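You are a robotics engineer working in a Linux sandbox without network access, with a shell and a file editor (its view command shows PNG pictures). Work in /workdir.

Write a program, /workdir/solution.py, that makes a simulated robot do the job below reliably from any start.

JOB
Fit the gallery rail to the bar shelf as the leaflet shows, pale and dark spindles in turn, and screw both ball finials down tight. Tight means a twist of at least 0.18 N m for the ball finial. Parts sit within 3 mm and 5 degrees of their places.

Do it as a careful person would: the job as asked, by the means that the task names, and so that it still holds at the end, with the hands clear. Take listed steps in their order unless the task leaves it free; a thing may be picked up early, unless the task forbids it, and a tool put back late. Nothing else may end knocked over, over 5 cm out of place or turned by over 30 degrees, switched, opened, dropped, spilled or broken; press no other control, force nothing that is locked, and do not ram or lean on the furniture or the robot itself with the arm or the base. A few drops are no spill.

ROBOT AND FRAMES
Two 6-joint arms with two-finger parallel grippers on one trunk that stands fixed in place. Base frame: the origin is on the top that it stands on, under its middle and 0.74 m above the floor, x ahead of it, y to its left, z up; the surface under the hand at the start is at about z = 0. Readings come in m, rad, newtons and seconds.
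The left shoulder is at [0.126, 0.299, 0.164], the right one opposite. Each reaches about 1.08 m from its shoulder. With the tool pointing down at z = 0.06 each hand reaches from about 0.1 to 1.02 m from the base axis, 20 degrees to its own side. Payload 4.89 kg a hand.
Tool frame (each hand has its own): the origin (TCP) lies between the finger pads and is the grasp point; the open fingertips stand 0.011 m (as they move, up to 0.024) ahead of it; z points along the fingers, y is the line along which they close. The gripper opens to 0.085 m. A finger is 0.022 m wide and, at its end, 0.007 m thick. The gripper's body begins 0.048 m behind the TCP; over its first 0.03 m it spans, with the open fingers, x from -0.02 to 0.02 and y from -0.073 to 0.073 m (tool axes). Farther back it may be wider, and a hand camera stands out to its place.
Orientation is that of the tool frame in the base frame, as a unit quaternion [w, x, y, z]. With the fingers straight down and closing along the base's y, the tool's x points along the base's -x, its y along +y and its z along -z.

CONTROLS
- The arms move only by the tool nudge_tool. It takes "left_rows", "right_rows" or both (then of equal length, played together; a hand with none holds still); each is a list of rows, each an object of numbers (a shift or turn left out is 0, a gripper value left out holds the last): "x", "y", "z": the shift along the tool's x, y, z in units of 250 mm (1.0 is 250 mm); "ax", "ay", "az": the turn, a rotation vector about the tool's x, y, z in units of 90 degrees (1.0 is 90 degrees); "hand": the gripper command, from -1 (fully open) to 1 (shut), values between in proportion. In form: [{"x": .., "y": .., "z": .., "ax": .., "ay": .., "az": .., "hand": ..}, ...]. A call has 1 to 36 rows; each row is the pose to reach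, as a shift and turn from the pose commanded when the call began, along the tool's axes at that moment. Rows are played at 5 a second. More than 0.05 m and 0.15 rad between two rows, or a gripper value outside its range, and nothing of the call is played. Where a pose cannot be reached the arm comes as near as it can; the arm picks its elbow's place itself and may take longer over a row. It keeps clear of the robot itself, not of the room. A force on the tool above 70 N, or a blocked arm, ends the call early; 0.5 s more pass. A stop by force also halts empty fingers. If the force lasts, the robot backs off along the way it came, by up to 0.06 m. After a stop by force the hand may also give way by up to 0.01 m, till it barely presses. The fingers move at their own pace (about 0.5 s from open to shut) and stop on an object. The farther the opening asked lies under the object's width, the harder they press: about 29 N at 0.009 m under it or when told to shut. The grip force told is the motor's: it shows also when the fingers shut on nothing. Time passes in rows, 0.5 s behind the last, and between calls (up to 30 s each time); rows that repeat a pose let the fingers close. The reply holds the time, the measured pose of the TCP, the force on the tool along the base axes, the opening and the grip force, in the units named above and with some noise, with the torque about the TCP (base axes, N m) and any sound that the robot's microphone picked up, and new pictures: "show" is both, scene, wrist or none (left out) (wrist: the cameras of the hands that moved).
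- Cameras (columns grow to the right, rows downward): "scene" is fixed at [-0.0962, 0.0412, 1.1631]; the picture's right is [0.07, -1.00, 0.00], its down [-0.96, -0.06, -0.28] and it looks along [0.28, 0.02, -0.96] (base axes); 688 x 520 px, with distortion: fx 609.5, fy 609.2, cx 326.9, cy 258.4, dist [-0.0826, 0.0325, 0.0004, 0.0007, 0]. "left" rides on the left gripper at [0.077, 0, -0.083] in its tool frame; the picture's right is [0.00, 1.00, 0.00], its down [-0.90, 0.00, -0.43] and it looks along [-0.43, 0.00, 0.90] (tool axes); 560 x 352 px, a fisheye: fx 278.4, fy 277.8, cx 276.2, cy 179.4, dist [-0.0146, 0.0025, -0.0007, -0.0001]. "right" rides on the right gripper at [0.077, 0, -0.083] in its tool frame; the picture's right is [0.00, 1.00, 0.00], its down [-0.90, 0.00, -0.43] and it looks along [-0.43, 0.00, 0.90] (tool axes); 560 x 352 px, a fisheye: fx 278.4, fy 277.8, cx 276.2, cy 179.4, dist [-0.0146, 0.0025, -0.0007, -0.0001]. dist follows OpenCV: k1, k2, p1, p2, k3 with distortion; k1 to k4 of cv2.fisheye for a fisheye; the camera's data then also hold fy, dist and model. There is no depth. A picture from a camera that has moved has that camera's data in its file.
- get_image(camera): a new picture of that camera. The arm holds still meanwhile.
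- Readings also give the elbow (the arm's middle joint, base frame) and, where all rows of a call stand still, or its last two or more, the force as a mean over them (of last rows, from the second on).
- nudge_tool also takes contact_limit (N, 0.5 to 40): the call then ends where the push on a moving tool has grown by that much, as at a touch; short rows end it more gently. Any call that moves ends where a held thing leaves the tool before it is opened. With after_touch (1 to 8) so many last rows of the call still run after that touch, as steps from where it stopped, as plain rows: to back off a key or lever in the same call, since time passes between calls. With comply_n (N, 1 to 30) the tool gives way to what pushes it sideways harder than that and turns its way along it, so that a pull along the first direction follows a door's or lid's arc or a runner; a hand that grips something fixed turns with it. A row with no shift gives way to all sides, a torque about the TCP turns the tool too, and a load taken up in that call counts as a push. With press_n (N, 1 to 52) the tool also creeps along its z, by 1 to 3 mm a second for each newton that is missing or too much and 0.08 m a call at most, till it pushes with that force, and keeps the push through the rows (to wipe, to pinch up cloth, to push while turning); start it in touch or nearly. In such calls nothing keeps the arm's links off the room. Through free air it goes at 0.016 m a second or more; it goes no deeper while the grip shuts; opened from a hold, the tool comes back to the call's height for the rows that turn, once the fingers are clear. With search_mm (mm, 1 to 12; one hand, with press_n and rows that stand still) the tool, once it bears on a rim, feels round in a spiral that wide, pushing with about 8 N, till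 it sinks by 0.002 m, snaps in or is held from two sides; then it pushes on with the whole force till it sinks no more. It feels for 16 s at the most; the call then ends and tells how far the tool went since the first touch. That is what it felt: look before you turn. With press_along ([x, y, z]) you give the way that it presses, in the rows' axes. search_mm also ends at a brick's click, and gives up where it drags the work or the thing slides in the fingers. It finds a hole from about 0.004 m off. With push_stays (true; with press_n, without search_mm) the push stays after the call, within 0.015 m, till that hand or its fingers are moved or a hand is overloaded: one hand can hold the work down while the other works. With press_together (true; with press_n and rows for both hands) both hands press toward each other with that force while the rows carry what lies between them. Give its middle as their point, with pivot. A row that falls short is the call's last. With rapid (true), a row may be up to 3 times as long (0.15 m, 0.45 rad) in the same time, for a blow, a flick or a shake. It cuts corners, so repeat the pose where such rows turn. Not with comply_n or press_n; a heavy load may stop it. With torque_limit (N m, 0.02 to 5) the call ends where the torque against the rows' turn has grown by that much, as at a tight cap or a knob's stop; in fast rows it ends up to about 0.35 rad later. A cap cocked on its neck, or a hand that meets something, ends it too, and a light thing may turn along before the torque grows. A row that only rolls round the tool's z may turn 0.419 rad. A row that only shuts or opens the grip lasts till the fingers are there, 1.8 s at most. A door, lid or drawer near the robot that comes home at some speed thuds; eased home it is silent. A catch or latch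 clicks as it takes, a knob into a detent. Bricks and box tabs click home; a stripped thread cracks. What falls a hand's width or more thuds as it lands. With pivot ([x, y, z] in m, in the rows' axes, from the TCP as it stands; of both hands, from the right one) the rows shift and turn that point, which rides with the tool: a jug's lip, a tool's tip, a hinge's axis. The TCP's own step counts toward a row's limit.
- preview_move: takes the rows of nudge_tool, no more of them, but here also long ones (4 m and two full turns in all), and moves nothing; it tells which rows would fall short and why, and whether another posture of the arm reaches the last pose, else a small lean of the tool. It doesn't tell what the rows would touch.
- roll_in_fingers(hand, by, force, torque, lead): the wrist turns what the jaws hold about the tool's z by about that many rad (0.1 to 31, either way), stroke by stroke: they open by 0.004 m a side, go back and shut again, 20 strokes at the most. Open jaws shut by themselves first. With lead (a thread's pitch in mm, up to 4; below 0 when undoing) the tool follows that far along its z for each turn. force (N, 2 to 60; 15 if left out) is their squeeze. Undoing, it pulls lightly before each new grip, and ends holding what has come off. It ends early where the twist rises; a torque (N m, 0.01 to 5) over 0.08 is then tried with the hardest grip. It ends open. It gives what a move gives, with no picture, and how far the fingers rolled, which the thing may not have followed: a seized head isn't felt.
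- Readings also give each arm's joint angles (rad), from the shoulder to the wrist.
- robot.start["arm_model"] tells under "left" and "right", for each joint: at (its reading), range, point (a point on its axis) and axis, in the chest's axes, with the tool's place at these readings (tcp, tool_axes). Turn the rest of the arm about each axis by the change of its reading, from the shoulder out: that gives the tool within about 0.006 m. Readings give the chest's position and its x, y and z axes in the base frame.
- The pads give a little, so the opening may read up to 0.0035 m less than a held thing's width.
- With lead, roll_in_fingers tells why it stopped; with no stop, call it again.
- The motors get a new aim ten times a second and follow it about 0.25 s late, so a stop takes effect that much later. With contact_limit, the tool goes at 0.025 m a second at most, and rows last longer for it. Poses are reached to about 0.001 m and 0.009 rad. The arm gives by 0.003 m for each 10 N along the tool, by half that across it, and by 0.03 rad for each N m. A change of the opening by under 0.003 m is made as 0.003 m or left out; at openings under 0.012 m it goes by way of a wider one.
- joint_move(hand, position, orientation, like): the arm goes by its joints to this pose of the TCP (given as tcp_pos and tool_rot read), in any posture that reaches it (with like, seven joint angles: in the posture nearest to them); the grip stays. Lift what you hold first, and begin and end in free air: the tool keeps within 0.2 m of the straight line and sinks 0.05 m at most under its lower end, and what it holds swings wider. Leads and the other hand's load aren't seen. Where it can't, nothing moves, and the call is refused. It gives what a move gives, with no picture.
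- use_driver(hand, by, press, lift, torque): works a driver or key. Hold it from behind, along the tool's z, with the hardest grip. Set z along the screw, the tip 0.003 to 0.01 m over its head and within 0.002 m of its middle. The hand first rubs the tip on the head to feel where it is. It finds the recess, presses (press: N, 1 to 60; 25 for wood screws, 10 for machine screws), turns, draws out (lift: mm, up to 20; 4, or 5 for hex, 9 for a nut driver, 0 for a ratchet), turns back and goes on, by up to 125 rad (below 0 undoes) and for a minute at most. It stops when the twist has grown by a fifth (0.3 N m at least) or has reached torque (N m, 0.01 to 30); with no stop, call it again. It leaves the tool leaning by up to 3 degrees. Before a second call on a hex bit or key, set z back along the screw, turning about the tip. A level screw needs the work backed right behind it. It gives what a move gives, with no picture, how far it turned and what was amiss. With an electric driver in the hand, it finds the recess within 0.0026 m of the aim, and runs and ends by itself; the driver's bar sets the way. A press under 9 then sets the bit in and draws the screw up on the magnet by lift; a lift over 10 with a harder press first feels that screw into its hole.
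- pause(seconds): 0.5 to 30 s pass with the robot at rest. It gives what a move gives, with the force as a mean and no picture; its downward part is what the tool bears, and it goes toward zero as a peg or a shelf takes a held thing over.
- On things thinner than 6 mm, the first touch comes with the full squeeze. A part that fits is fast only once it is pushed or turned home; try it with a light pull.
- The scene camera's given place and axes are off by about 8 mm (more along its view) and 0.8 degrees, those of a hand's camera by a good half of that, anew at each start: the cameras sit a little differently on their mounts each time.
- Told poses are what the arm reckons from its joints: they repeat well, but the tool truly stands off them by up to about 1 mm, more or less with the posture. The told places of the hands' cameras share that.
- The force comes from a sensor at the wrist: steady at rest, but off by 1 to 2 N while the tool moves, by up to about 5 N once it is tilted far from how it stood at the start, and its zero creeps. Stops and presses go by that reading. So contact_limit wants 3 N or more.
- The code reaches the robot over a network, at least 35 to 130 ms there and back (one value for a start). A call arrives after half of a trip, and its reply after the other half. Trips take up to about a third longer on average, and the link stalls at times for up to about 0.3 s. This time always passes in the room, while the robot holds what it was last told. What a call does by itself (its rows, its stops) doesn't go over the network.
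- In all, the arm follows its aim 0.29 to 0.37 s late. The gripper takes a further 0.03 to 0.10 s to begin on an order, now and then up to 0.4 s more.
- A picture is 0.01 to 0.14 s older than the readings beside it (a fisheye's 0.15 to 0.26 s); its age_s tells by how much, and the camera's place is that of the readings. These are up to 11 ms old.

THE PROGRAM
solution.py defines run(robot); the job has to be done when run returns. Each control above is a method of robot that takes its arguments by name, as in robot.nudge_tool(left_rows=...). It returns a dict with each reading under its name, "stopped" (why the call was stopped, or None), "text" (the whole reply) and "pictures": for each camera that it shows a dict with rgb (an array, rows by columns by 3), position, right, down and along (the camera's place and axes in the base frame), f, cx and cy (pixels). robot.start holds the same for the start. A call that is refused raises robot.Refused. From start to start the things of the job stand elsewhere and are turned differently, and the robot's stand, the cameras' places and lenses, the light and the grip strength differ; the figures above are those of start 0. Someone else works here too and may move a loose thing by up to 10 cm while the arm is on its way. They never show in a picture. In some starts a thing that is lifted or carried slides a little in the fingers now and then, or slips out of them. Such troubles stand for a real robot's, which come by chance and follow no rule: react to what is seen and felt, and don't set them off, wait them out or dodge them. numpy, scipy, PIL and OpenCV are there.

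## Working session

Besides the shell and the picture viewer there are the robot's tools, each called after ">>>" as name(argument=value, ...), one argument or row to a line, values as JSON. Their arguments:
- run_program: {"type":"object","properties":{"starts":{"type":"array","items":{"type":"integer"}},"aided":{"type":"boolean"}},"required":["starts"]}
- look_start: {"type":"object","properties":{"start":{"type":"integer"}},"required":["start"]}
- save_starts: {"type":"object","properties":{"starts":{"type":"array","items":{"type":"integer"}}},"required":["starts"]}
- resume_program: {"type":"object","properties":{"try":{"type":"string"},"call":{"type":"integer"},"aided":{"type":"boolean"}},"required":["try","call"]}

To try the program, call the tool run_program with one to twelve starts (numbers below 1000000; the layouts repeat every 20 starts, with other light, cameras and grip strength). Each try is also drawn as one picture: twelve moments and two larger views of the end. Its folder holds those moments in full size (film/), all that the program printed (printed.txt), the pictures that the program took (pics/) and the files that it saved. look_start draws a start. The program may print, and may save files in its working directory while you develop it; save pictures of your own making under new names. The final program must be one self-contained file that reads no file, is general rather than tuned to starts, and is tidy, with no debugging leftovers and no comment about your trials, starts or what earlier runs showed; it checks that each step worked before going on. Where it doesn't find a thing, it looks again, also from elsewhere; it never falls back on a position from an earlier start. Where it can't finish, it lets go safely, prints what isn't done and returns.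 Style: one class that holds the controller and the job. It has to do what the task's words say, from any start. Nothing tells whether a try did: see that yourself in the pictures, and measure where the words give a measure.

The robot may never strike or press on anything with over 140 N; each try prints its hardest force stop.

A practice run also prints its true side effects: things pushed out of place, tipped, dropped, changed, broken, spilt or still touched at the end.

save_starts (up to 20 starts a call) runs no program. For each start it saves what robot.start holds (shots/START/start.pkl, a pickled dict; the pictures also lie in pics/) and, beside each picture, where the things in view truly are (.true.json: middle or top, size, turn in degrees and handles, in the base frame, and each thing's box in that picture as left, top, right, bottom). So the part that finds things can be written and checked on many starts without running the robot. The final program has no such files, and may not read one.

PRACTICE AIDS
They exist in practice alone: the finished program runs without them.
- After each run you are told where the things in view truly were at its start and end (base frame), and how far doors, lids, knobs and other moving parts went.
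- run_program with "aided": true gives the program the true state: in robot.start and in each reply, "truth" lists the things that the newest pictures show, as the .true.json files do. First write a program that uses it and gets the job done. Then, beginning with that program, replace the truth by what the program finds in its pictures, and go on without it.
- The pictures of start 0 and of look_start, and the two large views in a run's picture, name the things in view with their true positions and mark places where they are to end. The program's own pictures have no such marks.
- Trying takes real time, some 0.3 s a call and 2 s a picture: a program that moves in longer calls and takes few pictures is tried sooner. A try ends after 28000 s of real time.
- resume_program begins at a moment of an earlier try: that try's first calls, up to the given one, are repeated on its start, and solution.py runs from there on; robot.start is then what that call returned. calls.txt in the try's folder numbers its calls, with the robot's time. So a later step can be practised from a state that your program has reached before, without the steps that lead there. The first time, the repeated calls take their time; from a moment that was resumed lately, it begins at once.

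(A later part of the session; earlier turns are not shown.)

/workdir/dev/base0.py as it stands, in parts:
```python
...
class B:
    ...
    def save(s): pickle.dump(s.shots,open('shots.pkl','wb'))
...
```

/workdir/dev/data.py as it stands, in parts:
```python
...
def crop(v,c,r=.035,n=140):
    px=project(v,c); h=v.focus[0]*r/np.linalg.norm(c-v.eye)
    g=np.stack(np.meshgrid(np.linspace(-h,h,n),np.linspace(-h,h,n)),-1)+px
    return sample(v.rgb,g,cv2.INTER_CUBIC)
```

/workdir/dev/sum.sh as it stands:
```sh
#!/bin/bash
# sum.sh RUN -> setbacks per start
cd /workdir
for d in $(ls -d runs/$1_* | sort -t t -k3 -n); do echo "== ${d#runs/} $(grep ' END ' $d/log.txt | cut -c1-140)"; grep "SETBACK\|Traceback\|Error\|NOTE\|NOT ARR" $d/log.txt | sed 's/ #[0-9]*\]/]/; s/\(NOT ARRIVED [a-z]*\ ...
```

>>> run_program(
  starts=[501,503,504,505,506,507,510,511,513,519,522,536],
  aided=true,
)

```text
start 501: the program ran to its end; ended at 1641 s after 494 calls; force stops 0; side effects: none; picture: runs/034_start501/film.png
truly, at the start (base frame, m): bar shelf middle [0.221, 0.035, 0.06], turned -91.0 degrees; pale spindle middle [0.24, 0.44, 0.053], turned -90.0 degrees; dark spindle middle [0.3, 0.44, 0.053], turned -90.0 degrees; pale spindle middle [0.24, 0.39, 0.053], turned -90.0 degrees; dark spindle middle [0.3, 0.39, 0.053], turned -90.0 degrees; pale spindle middle [0.24, 0.34, 0.053], turned -90.0 degrees; dark spindle middle [0.3, 0.34, 0.053], turned -90.0 degrees; pale spindle middle [0.24, 0.29, 0.053], turned -90.0 degrees; end post middle [0.326, -0.253, 0.039], turned 171.0 degrees; end post middle [0.223, -0.191, 0.039], turned -77.0 degrees; hand rail middle [0.426, 0.419, 0.015], turned 81.0 degrees; ball finial middle [0.276, -0.198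, 0.022], turned -133.0 degrees; ball finial middle [0.266, -0.366, 0.013], turned -108.0 degrees; gallery rail leaflet middle [0.566, -0.35, 0.133], turned -89.0 degrees; rail rest middle [0.394, 0.368, 0.007], turned -88.0 degrees; spindle block middle [0.27, 0.365, 0.011], turned -90.0 degrees
truly, at the end (base frame, m): bar shelf middle [0.219, 0.035, 0.06], turned -91.0 degrees; pale spindle middle [0.163, -0.005, 0.066], turned 15.0 degrees; pale spindle middle [0.161, -0.089, 0.066], turned 135.0 degrees; dark spindle middle [0.162, -0.047, 0.066], turned -75.0 degrees; end post middle [0.168, 0.205, 0.064], turned -4.0 degrees; end post middle [0.159, -0.13, 0.064], turned -42.0 degrees; hand rail middle [0.164, 0.037, 0.101], turned -91.0 degrees; ball finial middle [0.16, -0.131, 0.125], turned 141.0 degrees; ball finial middle [0.168, 0.205, 0.125], turned 135.0 degrees

start 503: the program ran to its end; ended at 1622 s after 464 calls; force stops 0; side effects: none; picture: runs/034_start503/film.png
truly, at the start (base frame, m): bar shelf middle [0.211, 0.082, 0.06], turned -94.0 degrees; pale spindle middle [0.19, 0.49, 0.053], turned -90.0 degrees; dark spindle middle [0.25, 0.49, 0.053], turned -90.0 degrees; pale spindle middle [0.19, 0.44, 0.053], turned -90.0 degrees; dark spindle middle [0.25, 0.44, 0.053], turned -90.0 degrees; pale spindle middle [0.19, 0.39, 0.053], turned -90.0 degrees; dark spindle middle [0.25, 0.39, 0.053], turned -90.0 degrees; pale spindle middle [0.19, 0.34, 0.053], turned -90.0 degrees; end post middle [0.23, -0.258, 0.039], turned 47.0 degrees; end post middle [0.228, -0.126, 0.036], turned 63.0 degrees; hand rail middle [0.371, 0.391, 0.021], turned -96.0 degrees; ball finial middle [0.17, -0.266,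 0.022], turned -159.0 degrees; ball finial middle [0.279, -0.319, 0.013], turned -88.0 degrees; rail rest middle [0.371, 0.391, 0.007], turned -96.0 degrees; spindle block middle [0.22, 0.415, 0.011], turned -90.0 degrees; gallery rail leaflet middle [0.509, -0.282, 0.133], turned -91.0 degrees
truly, at the end (base frame, m): bar shelf middle [0.208, 0.08, 0.06], turned -94.0 degrees; pale spindle middle [0.163, 0.21, 0.066], turned -106.0 degrees; dark spindle middle [0.159, 0.168, 0.066], turned 60.0 degrees; pale spindle middle [0.156, 0.126, 0.066], turned -15.0 degrees; dark spindle middle [0.153, 0.085, 0.066], turned -135.0 degrees; pale spindle middle [0.149, 0.042, 0.066], turned -14.0 degrees; dark spindle middle [0.146, 0.0, 0.066], turned 75.0 degrees; pale spindle middle [0.143, -0.041, 0.066], turned 30.0 degrees; end post middle [0.14, -0.083, 0.064], turned -36.0 degrees; end post middle [0.166, 0.252, 0.064], turned -5.0 degrees; hand rail middle [0.153, 0.084, 0.101], turned -94.0 degrees; ball finial middle [0.14, -0.083, 0.125], turned 126.0 degrees; ball finial middle [0.166, 0.252, 0.125], turned 175.0 degrees

start 504: the program ran to its end; ended at 2064 s after 671 calls; force stops 0; side effects: none; picture: runs/034_start504/film.png
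truly, at the start (base frame, m): bar shelf middle [0.168, 0.087, 0.06], turned -97.0 degrees; pale spindle middle [0.189, 0.492, 0.053], turned -88.0 degrees; dark spindle middle [0.249, 0.494, 0.053], turned -88.0 degrees; pale spindle middle [0.191, 0.442, 0.053], turned -88.0 degrees; dark spindle middle [0.251, 0.444, 0.053], turned -88.0 degrees; pale spindle middle [0.193, 0.392, 0.053], turned -88.0 degrees; dark spindle middle [0.253, 0.394, 0.053], turned -88.0 degrees; pale spindle middle [0.195, 0.342, 0.053], turned -88.0 degrees; end post middle [0.29, -0.29, 0.03], turned -153.0 degrees; end post middle [0.256, -0.19, 0.039], turned 26.0 degrees; hand rail middle [0.325, 0.378, 0.012], turned -88.0 degrees; gallery rail leaflet middle [0.505, -0.295, 0.133], turned -90.0 degrees; yellow duster middle [0.306, -0.41, 0.023], its own corners [[0.299, -0.472, 0.001], [0.39, -0.487, 0.001], [0.306, -0.361, 0.044], [0.216, -0.341, 0.001]], 22% lying open
truly, at the end (base frame, m): bar shelf middle [0.167, 0.089, 0.06], turned -98.0 degrees; pale spindle middle [0.118, 0.137, 0.066], turned -14.0 degrees; dark spindle middle [0.124, 0.179, 0.066], turned 61.0 degrees; pale spindle middle [0.107, 0.054, 0.066], turned -76.0 degrees; dark spindle middle [0.112, 0.096, 0.066], turned 16.0 degrees; pale spindle middle [0.096, -0.029, 0.066], turned -43.0 degrees; dark spindle middle [0.101, 0.013, 0.066], turned 1.0 degrees; pale spindle middle [0.13, 0.221, 0.066], turned -42.0 degrees; end post middle [0.135, 0.263, 0.064], turned -165.0 degrees; end post middle [0.09, -0.07, 0.064], turned -141.0 degrees; hand rail middle [0.112, 0.096, 0.101], turned -98.0 degrees; ball finial middle [0.09, -0.07, 0.125], turned 138.0 degrees; ball finial middle [0.135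, 0.262, 0.125], turned -116.0 degrees

start 505: the program ran to its end; ended at 1718 s after 493 calls; force stops 0; side effects: none; picture: runs/034_start505/film.png
truly, at the start (base frame, m): bar shelf middle [0.188, 0.096, 0.06], turned -92.0 degrees; pale spindle middle [0.208, 0.503, 0.053], turned -95.0 degrees; dark spindle middle [0.268, 0.498, 0.053], turned -95.0 degrees; pale spindle middle [0.204, 0.453, 0.053], turned -95.0 degrees; dark spindle middle [0.263, 0.448, 0.053], turned -95.0 degrees; pale spindle middle [0.199, 0.403, 0.053], turned -95.0 degrees; dark spindle middle [0.259, 0.398, 0.053], turned -95.0 degrees; pale spindle middle [0.195, 0.353, 0.053], turned -95.0 degrees; end post middle [0.307, -0.118, 0.011], turned -24.0 degrees; end post middle [0.245, -0.322, 0.013], turned -169.0 degrees; hand rail middle [0.371, 0.475, 0.021], turned 79.0 degrees; ball finial middle [0.166, -0.168, 0.022], turned -67.0 degrees; ball finial middle [0.152, -0.288, 0.015], turned -114.0 degrees; gallery rail leaflet middle [0.508, -0.274, 0.133], turned -93.0 degrees; rail rest middle [0.348, 0.388, 0.007], turned -91.0 degrees; spindle block middle [0.231, 0.425, 0.011], turned -95.0 degrees
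truly, at the end (base frame, m): bar shelf middle [0.185, 0.099, 0.06], turned -93.0 degrees; pale spindle middle [0.136, 0.228, 0.066], turned -81.0 degrees; dark spindle middle [0.133, 0.185, 0.066], turned 55.0 degrees; pale spindle middle [0.132, 0.144, 0.066], turned -20.0 degrees; dark spindle middle [0.13, 0.102, 0.066], turned 39.0 degrees; pale spindle middle [0.128, 0.06, 0.066], turned -52.0 degrees; dark spindle middle [0.126, 0.018, 0.066], turned 9.0 degrees; pale spindle middle [0.124, -0.024, 0.066], turned -21.0 degrees; end post middle [0.122, -0.065, 0.064], turned -177.0 degrees; end post middle [0.137, 0.27, 0.064], turned 151.0 degrees; hand rail middle [0.129, 0.102, 0.101], turned 87.0 degrees; ball finial middle [0.122, -0.066, 0.125], turned 113.0 degrees; ball finial middle [0.138, 0.27, 0.125], turned 90.0 degrees

start 506: the program ran to its end; ended at 1662 s after 477 calls; force stops 0; side effects: none; picture: runs/034_start506/film.png
truly, at the start (base frame, m): bar shelf middle [0.206, -0.01, 0.06], turned -84.0 degrees; pale spindle middle [0.2, 0.393, 0.053], turned -87.0 degrees; dark spindle middle [0.26, 0.396, 0.053], turned -87.0 degrees; pale spindle middle [0.203, 0.343, 0.053], turned -87.0 degrees; dark spindle middle [0.262, 0.346, 0.053], turned -87.0 degrees; pale spindle middle [0.205, 0.293, 0.053], turned -87.0 degrees; dark spindle middle [0.265, 0.296, 0.053], turned -87.0 degrees; pale spindle middle [0.208, 0.243, 0.053], turned -87.0 degrees; end post middle [0.25, -0.298, 0.039], turned -78.0 degrees; end post middle [0.227, -0.425, 0.012], turned 175.0 degrees; hand rail middle [0.371, 0.364, 0.021], turned 90.0 degrees; ball finial middle [0.164, -0.26, 0.022], turned 28.0 degrees; ball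 finial middle [0.217, -0.242, 0.022], turned 125.0 degrees; gallery rail leaflet middle [0.511, -0.275, 0.133], turned -87.0 degrees; rail rest middle [0.363, 0.298, 0.007], turned -86.0 degrees; peg board middle [0.224, -0.303, 0.012], turned -84.0 degrees
truly, at the end (base frame, m): bar shelf middle [0.204, -0.01, 0.06], turned -84.0 degrees; pale spindle middle [0.137, 0.11, 0.066], turned -94.0 degrees; dark spindle middle [0.141, 0.068, 0.066], turned 106.0 degrees; pale spindle middle [0.145, 0.026, 0.066], turned -42.0 degrees; dark spindle middle [0.15, -0.016, 0.066], turned -99.0 degrees; pale spindle middle [0.154, -0.058, 0.066], turned -157.0 degrees; dark spindle middle [0.158, -0.099, 0.066], turned 41.0 degrees; pale spindle middle [0.162, -0.141, 0.066], turned 63.0 degrees; end post middle [0.166, -0.184, 0.064], turned -19.0 degrees; end post middle [0.132, 0.151, 0.064], turned -27.0 degrees; hand rail middle [0.15, -0.015, 0.101], turned 96.0 degrees; ball finial middle [0.132, 0.151, 0.125], turned -113.0 degrees; ball finial middle [0.166, -0.183, 0.125], turned 138.0 degrees

start 507: the program ran to its end; ended at 1794 s after 559 calls; force stops 0; side effects: none; picture: runs/034_start507/film.png
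truly, at the start (base frame, m): bar shelf middle [0.165, 0.094, 0.06], turned 95.0 degrees; pale spindle middle [0.209, 0.503, 0.053], turned -93.0 degrees; dark spindle middle [0.269, 0.5, 0.053], turned -93.0 degrees; pale spindle middle [0.206, 0.453, 0.053], turned -93.0 degrees; dark spindle middle [0.266, 0.45, 0.053], turned -93.0 degrees; pale spindle middle [0.204, 0.403, 0.053], turned -93.0 degrees; dark spindle middle [0.264, 0.4, 0.053], turned -93.0 degrees; pale spindle middle [0.201, 0.353, 0.053], turned -93.0 degrees; end post middle [0.318, -0.155, 0.011], turned -92.0 degrees; end post middle [0.256, -0.219, 0.039], turned 54.0 degrees; hand rail middle [0.394, 0.392, 0.012], turned -88.0 degrees; ball finial middle [0.175, -0.191, 0.022], turned -47.0 degrees; ball finial middle [0.145, -0.284, 0.013], turned 85.0 degrees; rail rest middle [0.344, 0.322, 0.007], turned -92.0 degrees; gallery rail leaflet middle [0.508, -0.276, 0.133], turned -93.0 degrees; spindle block middle [0.235, 0.426, 0.011], turned -93.0 degrees
truly, at the end (base frame, m): bar shelf middle [0.164, 0.094, 0.06], turned 95.0 degrees; dark spindle middle [0.211, 0.183, 0.066], turned 85.0 degrees; pale spindle middle [0.215, 0.141, 0.066], turned -16.0 degrees; dark spindle middle [0.219, 0.099, 0.066], turned -122.0 degrees; pale spindle middle [0.223, 0.058, 0.066], turned -20.0 degrees; dark spindle middle [0.227, 0.016, 0.066], turned 117.0 degrees; pale spindle middle [0.231, -0.026, 0.066], turned 103.0 degrees; end post middle [0.235, -0.068, 0.064], turned -109.0 degrees; end post middle [0.203, 0.266, 0.064], turned -107.0 degrees; hand rail middle [0.219, 0.1, 0.101], turned -85.0 degrees; ball finial middle [0.235, -0.068, 0.125], turned -21.0 degrees; ball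 finial middle [0.203, 0.267, 0.125], turned -98.0 degrees

start 510: the program ran to its end; ended at 1478 s after 439 calls; force stops 0; side effects: none; picture: runs/034_start510/film.png
truly, at the start (base frame, m): bar shelf middle [0.18, 0.083, 0.06], turned -94.0 degrees; pale spindle middle [0.208, 0.492, 0.053], turned -91.0 degrees; dark spindle middle [0.268, 0.491, 0.053], turned -91.0 degrees; pale spindle middle [0.207, 0.442, 0.053], turned -91.0 degrees; dark spindle middle [0.267, 0.441, 0.053], turned -91.0 degrees; pale spindle middle [0.206, 0.392, 0.053], turned -91.0 degrees; dark spindle middle [0.266, 0.391, 0.053], turned -91.0 degrees; pale spindle middle [0.205, 0.342, 0.053], turned -91.0 degrees; end post middle [0.248, -0.196, 0.039], turned 0.0 degrees; end post middle [0.269, -0.277, 0.039], turned 56.0 degrees; hand rail middle [0.36, 0.338, 0.021], turned -100.0 degrees; ball finial middle [0.168, -0.267, 0.022], turned -71.0 degrees; ball finial middle [0.3, -0.198, 0.013], turned -14.0 degrees; gallery rail leaflet middle [0.522, -0.286, 0.133], turned -91.0 degrees; rail rest middle [0.36, 0.338, 0.007], turned -100.0 degrees; spindle block middle [0.237, 0.416, 0.011], turned -91.0 degrees
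truly, at the end (base frame, m): bar shelf middle [0.178, 0.084, 0.06], turned -95.0 degrees; pale spindle middle [0.12, 0.047, 0.066], turned -46.0 degrees; dark spindle middle [0.116, 0.005, 0.066], turned 29.0 degrees; pale spindle middle [0.113, -0.037, 0.066], turned 14.0 degrees; end post middle [0.11, -0.079, 0.064], turned -6.0 degrees; hand rail middle [0.123, 0.089, 0.101], turned -95.0 degrees; ball finial middle [0.11, -0.079, 0.125], turned 116.0 degrees; ball finial middle [0.136, 0.256, 0.125], turned -98.0 degrees

start 511: the program ran to its end; ended at 1111 s after 390 calls; force stops 0; side effects: none; picture: runs/034_start511/film.png
truly, at the start (base frame, m): bar shelf middle [0.199, 0.089, 0.06], turned -94.0 degrees; pale spindle middle [0.192, 0.497, 0.053], turned -87.0 degrees; dark spindle middle [0.252, 0.5, 0.053], turned -87.0 degrees; pale spindle middle [0.195, 0.447, 0.053], turned -87.0 degrees; dark spindle middle [0.255, 0.45, 0.053], turned -87.0 degrees; pale spindle middle [0.198, 0.397, 0.053], turned -87.0 degrees; dark spindle middle [0.258, 0.4, 0.053], turned -87.0 degrees; pale spindle middle [0.201, 0.347, 0.053], turned -87.0 degrees; end post middle [0.252, -0.213, 0.039], turned 73.0 degrees; end post middle [0.206, -0.279, 0.039], turned -112.0 degrees; hand rail middle [0.351, 0.382, 0.021], turned -93.0 degrees; ball finial middle [0.15, -0.148, 0.015], turned 118.0 degrees; ball finial middle [0.14, -0.233, 0.017], turned 161.0 degrees; spindle block middle [0.227, 0.424, 0.011], turned -87.0 degrees; rail rest middle [0.351, 0.382, 0.007], turned -93.0 degrees; gallery rail leaflet middle [0.503, -0.287, 0.133], turned -89.0 degrees
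truly, at the end (base frame, m): bar shelf middle [0.199, 0.089, 0.06], turned -94.0 degrees; pale spindle middle [0.153, 0.218, 0.066], turned -102.0 degrees; dark spindle middle [0.144, 0.093, 0.066], turned 63.0 degrees; pale spindle middle [0.147, 0.134, 0.066], turned -12.0 degrees; dark spindle middle [0.33, 0.337, 0.008], turned 4.0 degrees; pale spindle middle [0.141, 0.05, 0.066], turned -11.0 degrees; dark spindle middle [0.138, 0.009, 0.066], turned 79.0 degrees; pale spindle middle [0.136, -0.033, 0.066], turned 33.0 degrees; end post middle [0.252, -0.213, 0.039], turned 73.0 degrees; end post middle [0.206, -0.279, 0.039], turned -112.0 degrees; hand rail middle [0.352, 0.382, 0.021], turned -92.0 degrees; ball finial middle [0.15, -0.148, 0.015], turned 118.0 degrees; ball finial middle [0.14, -0.233, 0.017], turned 161.0 degrees
Stopped: no way was found to take the dark spindle. Not done: dark spindle, end post, end post, hand rail, ball finial, ball finial.

start 513: the program ran to its end; ended at 1542 s after 456 calls; force stops 0; side effects: none; picture: runs/034_start513/film.png
truly, at the start (base frame, m): bar shelf middle [0.227, 0.041, 0.06], turned -92.0 degrees; pale spindle middle [0.24, 0.44, 0.053], turned -90.0 degrees; dark spindle middle [0.3, 0.44, 0.053], turned -90.0 degrees; pale spindle middle [0.24, 0.39, 0.053], turned -90.0 degrees; dark spindle middle [0.3, 0.39, 0.053], turned -90.0 degrees; pale spindle middle [0.24, 0.34, 0.053], turned -90.0 degrees; dark spindle middle [0.3, 0.34, 0.053], turned -90.0 degrees; pale spindle middle [0.24, 0.29, 0.053], turned -90.0 degrees; end post middle [0.307, -0.191, 0.039], turned 45.0 degrees; end post middle [0.313, -0.234, 0.039], turned 96.0 degrees; hand rail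 middle [0.427, 0.374, 0.021], turned -106.0 degrees; ball finial middle [0.253, -0.233, 0.022], turned 104.0 degrees; ball finial middle [0.279, -0.346, 0.013], turned -100.0 degrees; gallery rail leaflet middle [0.564, -0.256, 0.133], turned -92.0 degrees; rail rest middle [0.427, 0.374, 0.007], turned -106.0 degrees; peg board middle [0.269, -0.255, 0.012], turned -90.0 degrees
truly, at the end (base frame, m): bar shelf middle [0.225, 0.043, 0.06], turned -92.0 degrees; pale spindle middle [0.174, 0.171, 0.066], turned -90.0 degrees; dark spindle middle [0.173, 0.129, 0.066], turned -147.0 degrees; pale spindle middle [0.172, 0.086, 0.066], turned -15.0 degrees; dark spindle middle [0.17, 0.045, 0.066], turned -75.0 degrees; pale spindle middle [0.169, 0.003, 0.066], turned 160.0 degrees; dark spindle middle [0.168, -0.039, 0.066], turned -75.0 degrees; pale spindle middle [0.167, -0.081, 0.066], turned 165.0 degrees; end post middle [0.165, -0.124, 0.064], turned 72.0 degrees; end post middle [0.176, 0.213, 0.064], turned -158.0 degrees; hand rail middle [0.17, 0.044, 0.101], turned -92.0 degrees; ball finial middle [0.165, -0.123, 0.125], turned 92.0 degrees; ball finial middle [0.176, 0.213, 0.125], turned 9.0 degrees

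start 519: the program ran to its end; ended at 1567 s after 463 calls; force stops 0; side effects: none; picture: runs/034_start519/film.png
truly, at the start (base frame, m): bar shelf middle [0.185, 0.036, 0.06], turned -90.0 degrees; pale spindle middle [0.196, 0.462, 0.053], turned -89.0 degrees; dark spindle middle [0.256, 0.463, 0.053], turned -89.0 degrees; pale spindle middle [0.197, 0.412, 0.053], turned -89.0 degrees; dark spindle middle [0.257, 0.413, 0.053], turned -89.0 degrees; pale spindle middle [0.199, 0.362, 0.053], turned -89.0 degrees; dark spindle middle [0.259, 0.363, 0.053], turned -89.0 degrees; pale spindle middle [0.2, 0.312, 0.053], turned -89.0 degrees; end post middle [0.254, -0.197, 0.039], turned 145.0 degrees; end post middle [0.319, -0.277, 0.011], turned -90.0 degrees; hand rail middle [0.372, 0.361, 0.021], turned -89.0 degrees; ball finial middle [0.17, -0.205, 0.022], turned 91.0 degrees; ball finial middle [0.19, -0.31, 0.022], turned -46.0 degrees; gallery rail leaflet middle [0.495, -0.347, 0.133], turned -91.0 degrees; rail rest middle [0.372, 0.361, 0.007], turned -89.0 degrees; spindle block middle [0.228, 0.387, 0.011], turned -89.0 degrees
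truly, at the end (base frame, m): bar shelf middle [0.184, 0.038, 0.06], turned -90.0 degrees; pale spindle middle [0.129, 0.164, 0.066], turned -89.0 degrees; dark spindle middle [0.129, 0.122, 0.066], turned -134.0 degrees; pale spindle middle [0.129, 0.08, 0.066], turned 1.0 degrees; dark spindle middle [0.128, 0.038, 0.066], turned 77.0 degrees; pale spindle middle [0.128, -0.004, 0.066], turned -44.0 degrees; dark spindle middle [0.129, -0.046, 0.066], turned -75.0 degrees; pale spindle middle [0.128, -0.088, 0.066], turned -29.0 degrees; end post middle [0.128, -0.13, 0.064], turned -180.0 degrees; end post middle [0.128, 0.206, 0.064], turned -90.0 degrees; hand rail middle [0.129, 0.038, 0.101], turned -90.0 degrees; ball finial middle [0.128, -0.13, 0.125], turned -119.0 degrees; ball finial middle [0.129, 0.206, 0.125], turned -76.0 degrees

start 522: the program ran to its end; ended at 1695 s after 500 calls; force stops 0; side effects: none; picture: runs/034_start522/film.png
truly, at the start (base frame, m): bar shelf middle [0.182, 0.046, 0.06], turned -93.0 degrees; pale spindle middle [0.209, 0.453, 0.053], turned -93.0 degrees; dark spindle middle [0.269, 0.449, 0.053], turned -93.0 degrees; pale spindle middle [0.206, 0.403, 0.053], turned -93.0 degrees; dark spindle middle [0.266, 0.399, 0.053], turned -93.0 degrees; pale spindle middle [0.203, 0.353, 0.053], turned -93.0 degrees; dark spindle middle [0.263, 0.349, 0.053], turned -93.0 degrees; pale spindle middle [0.2, 0.303, 0.053], turned -93.0 degrees; end post middle [0.317, -0.32, 0.011], turned -98.0 degrees; end post middle [0.147, -0.319, 0.03], turned -116.0 degrees; hand rail middle [0.354, 0.383, 0.021], turned -90.0 degrees; ball finial middle [0.147, -0.173, 0.013], turned 118.0 degrees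; ball finial middle [0.243, -0.174, 0.017], turned 107.0 degrees; gallery rail leaflet middle [0.508, -0.335, 0.133], turned -94.0 degrees; rail rest middle [0.354, 0.383, 0.007], turned -90.0 degrees; net curtain middle [0.541, 0.629, 0.67], its own corners [[0.422, 0.64, 0.17], [0.641, 0.635, 0.163], [0.663, 0.631, 1.163], [0.44, 0.628, 1.17]], 1% lying open
truly, at the end (base frame, m): bar shelf middle [0.181, 0.041, 0.06], turned -92.0 degrees; pale spindle middle [0.131, 0.17, 0.066], turned -107.0 degrees; dark spindle middle [0.129, 0.128, 0.066], turned -138.0 degrees; pale spindle middle [0.127, 0.086, 0.066], turned -4.0 degrees; dark spindle middle [0.126, 0.043, 0.066], turned -50.0 degrees; pale spindle middle [0.124, 0.002, 0.066], turned -17.0 degrees; dark spindle middle [0.122, -0.04, 0.066], turned -93.0 degrees; pale spindle middle [0.121, -0.083, 0.066], turned -33.0 degrees; end post middle [0.133, 0.211, 0.064], turned -142.0 degrees; end post middle [0.119, -0.124, 0.064], turned -91.0 degrees; hand rail middle [0.126, 0.043, 0.101], turned -92.0 degrees; ball finial middle [0.133, 0.212, 0.125], turned -111.0 degrees; ball finial middle [0.119, -0.124, 0.125], turned 94.0 degrees

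start 536: the program ran to its end; ended at 1721 s after 485 calls; force stops 0; side effects: none; picture: runs/034_start536/film.png
truly, at the start (base frame, m): bar shelf middle [0.212, 0.057, 0.06], turned -104.0 degrees; pale spindle middle [0.206, 0.499, 0.053], turned -93.0 degrees; dark spindle middle [0.266, 0.497, 0.053], turned -93.0 degrees; pale spindle middle [0.204, 0.45, 0.053], turned -93.0 degrees; dark spindle middle [0.264, 0.447, 0.053], turned -93.0 degrees; pale spindle middle [0.202, 0.4, 0.053], turned -93.0 degrees; dark spindle middle [0.262, 0.397, 0.053], turned -93.0 degrees; pale spindle middle [0.199, 0.35, 0.053], turned -93.0 degrees; end post middle [0.221, -0.207, 0.039], turned -173.0 degrees; end post middle [0.185, -0.299, 0.03], turned -111.0 degrees; hand rail middle [0.379, 0.363, 0.017], turned 84.0 degrees; ball finial middle [0.197, -0.157, 0.022], turned -27.0 degrees; ball finial middle [0.088, -0.212, 0.013], turned -23.0 degrees; rail rest middle [0.356, 0.374, 0.007], turned -84.0 degrees; spindle block middle [0.233, 0.423, 0.011], turned -93.0 degrees; net curtain middle [0.541, 0.679, 0.67], its own corners [[0.422, 0.69, 0.17], [0.641, 0.685, 0.163], [0.663, 0.681, 1.163], [0.44, 0.678, 1.17]], 1% lying open
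truly, at the end (base frame, m): bar shelf middle [0.208, 0.057, 0.06], turned -104.0 degrees; pale spindle middle [0.186, 0.193, 0.066], turned -93.0 degrees; dark spindle middle [0.176, 0.152, 0.066], turned -137.0 degrees; pale spindle middle [0.165, 0.111, 0.066], turned -18.0 degrees; dark spindle middle [0.155, 0.071, 0.066], turned -154.0 degrees; pale spindle middle [0.144, 0.03, 0.066], turned -3.0 degrees; dark spindle middle [0.134, -0.01, 0.066], turned 87.0 degrees; pale spindle middle [0.123, -0.051, 0.066], turned -3.0 degrees; end post middle [0.113, -0.092, 0.064], turned 107.0 degrees; end post middle [0.196, 0.234, 0.064], turned 87.0 degrees; hand rail middle [0.155, 0.071, 0.101], turned 76.0 degrees; ball finial middle [0.197, 0.234, 0.125], turned 21.0 degrees; ball finial middle [0.113, -0.092, 0.125], turned -61.0 degrees
```

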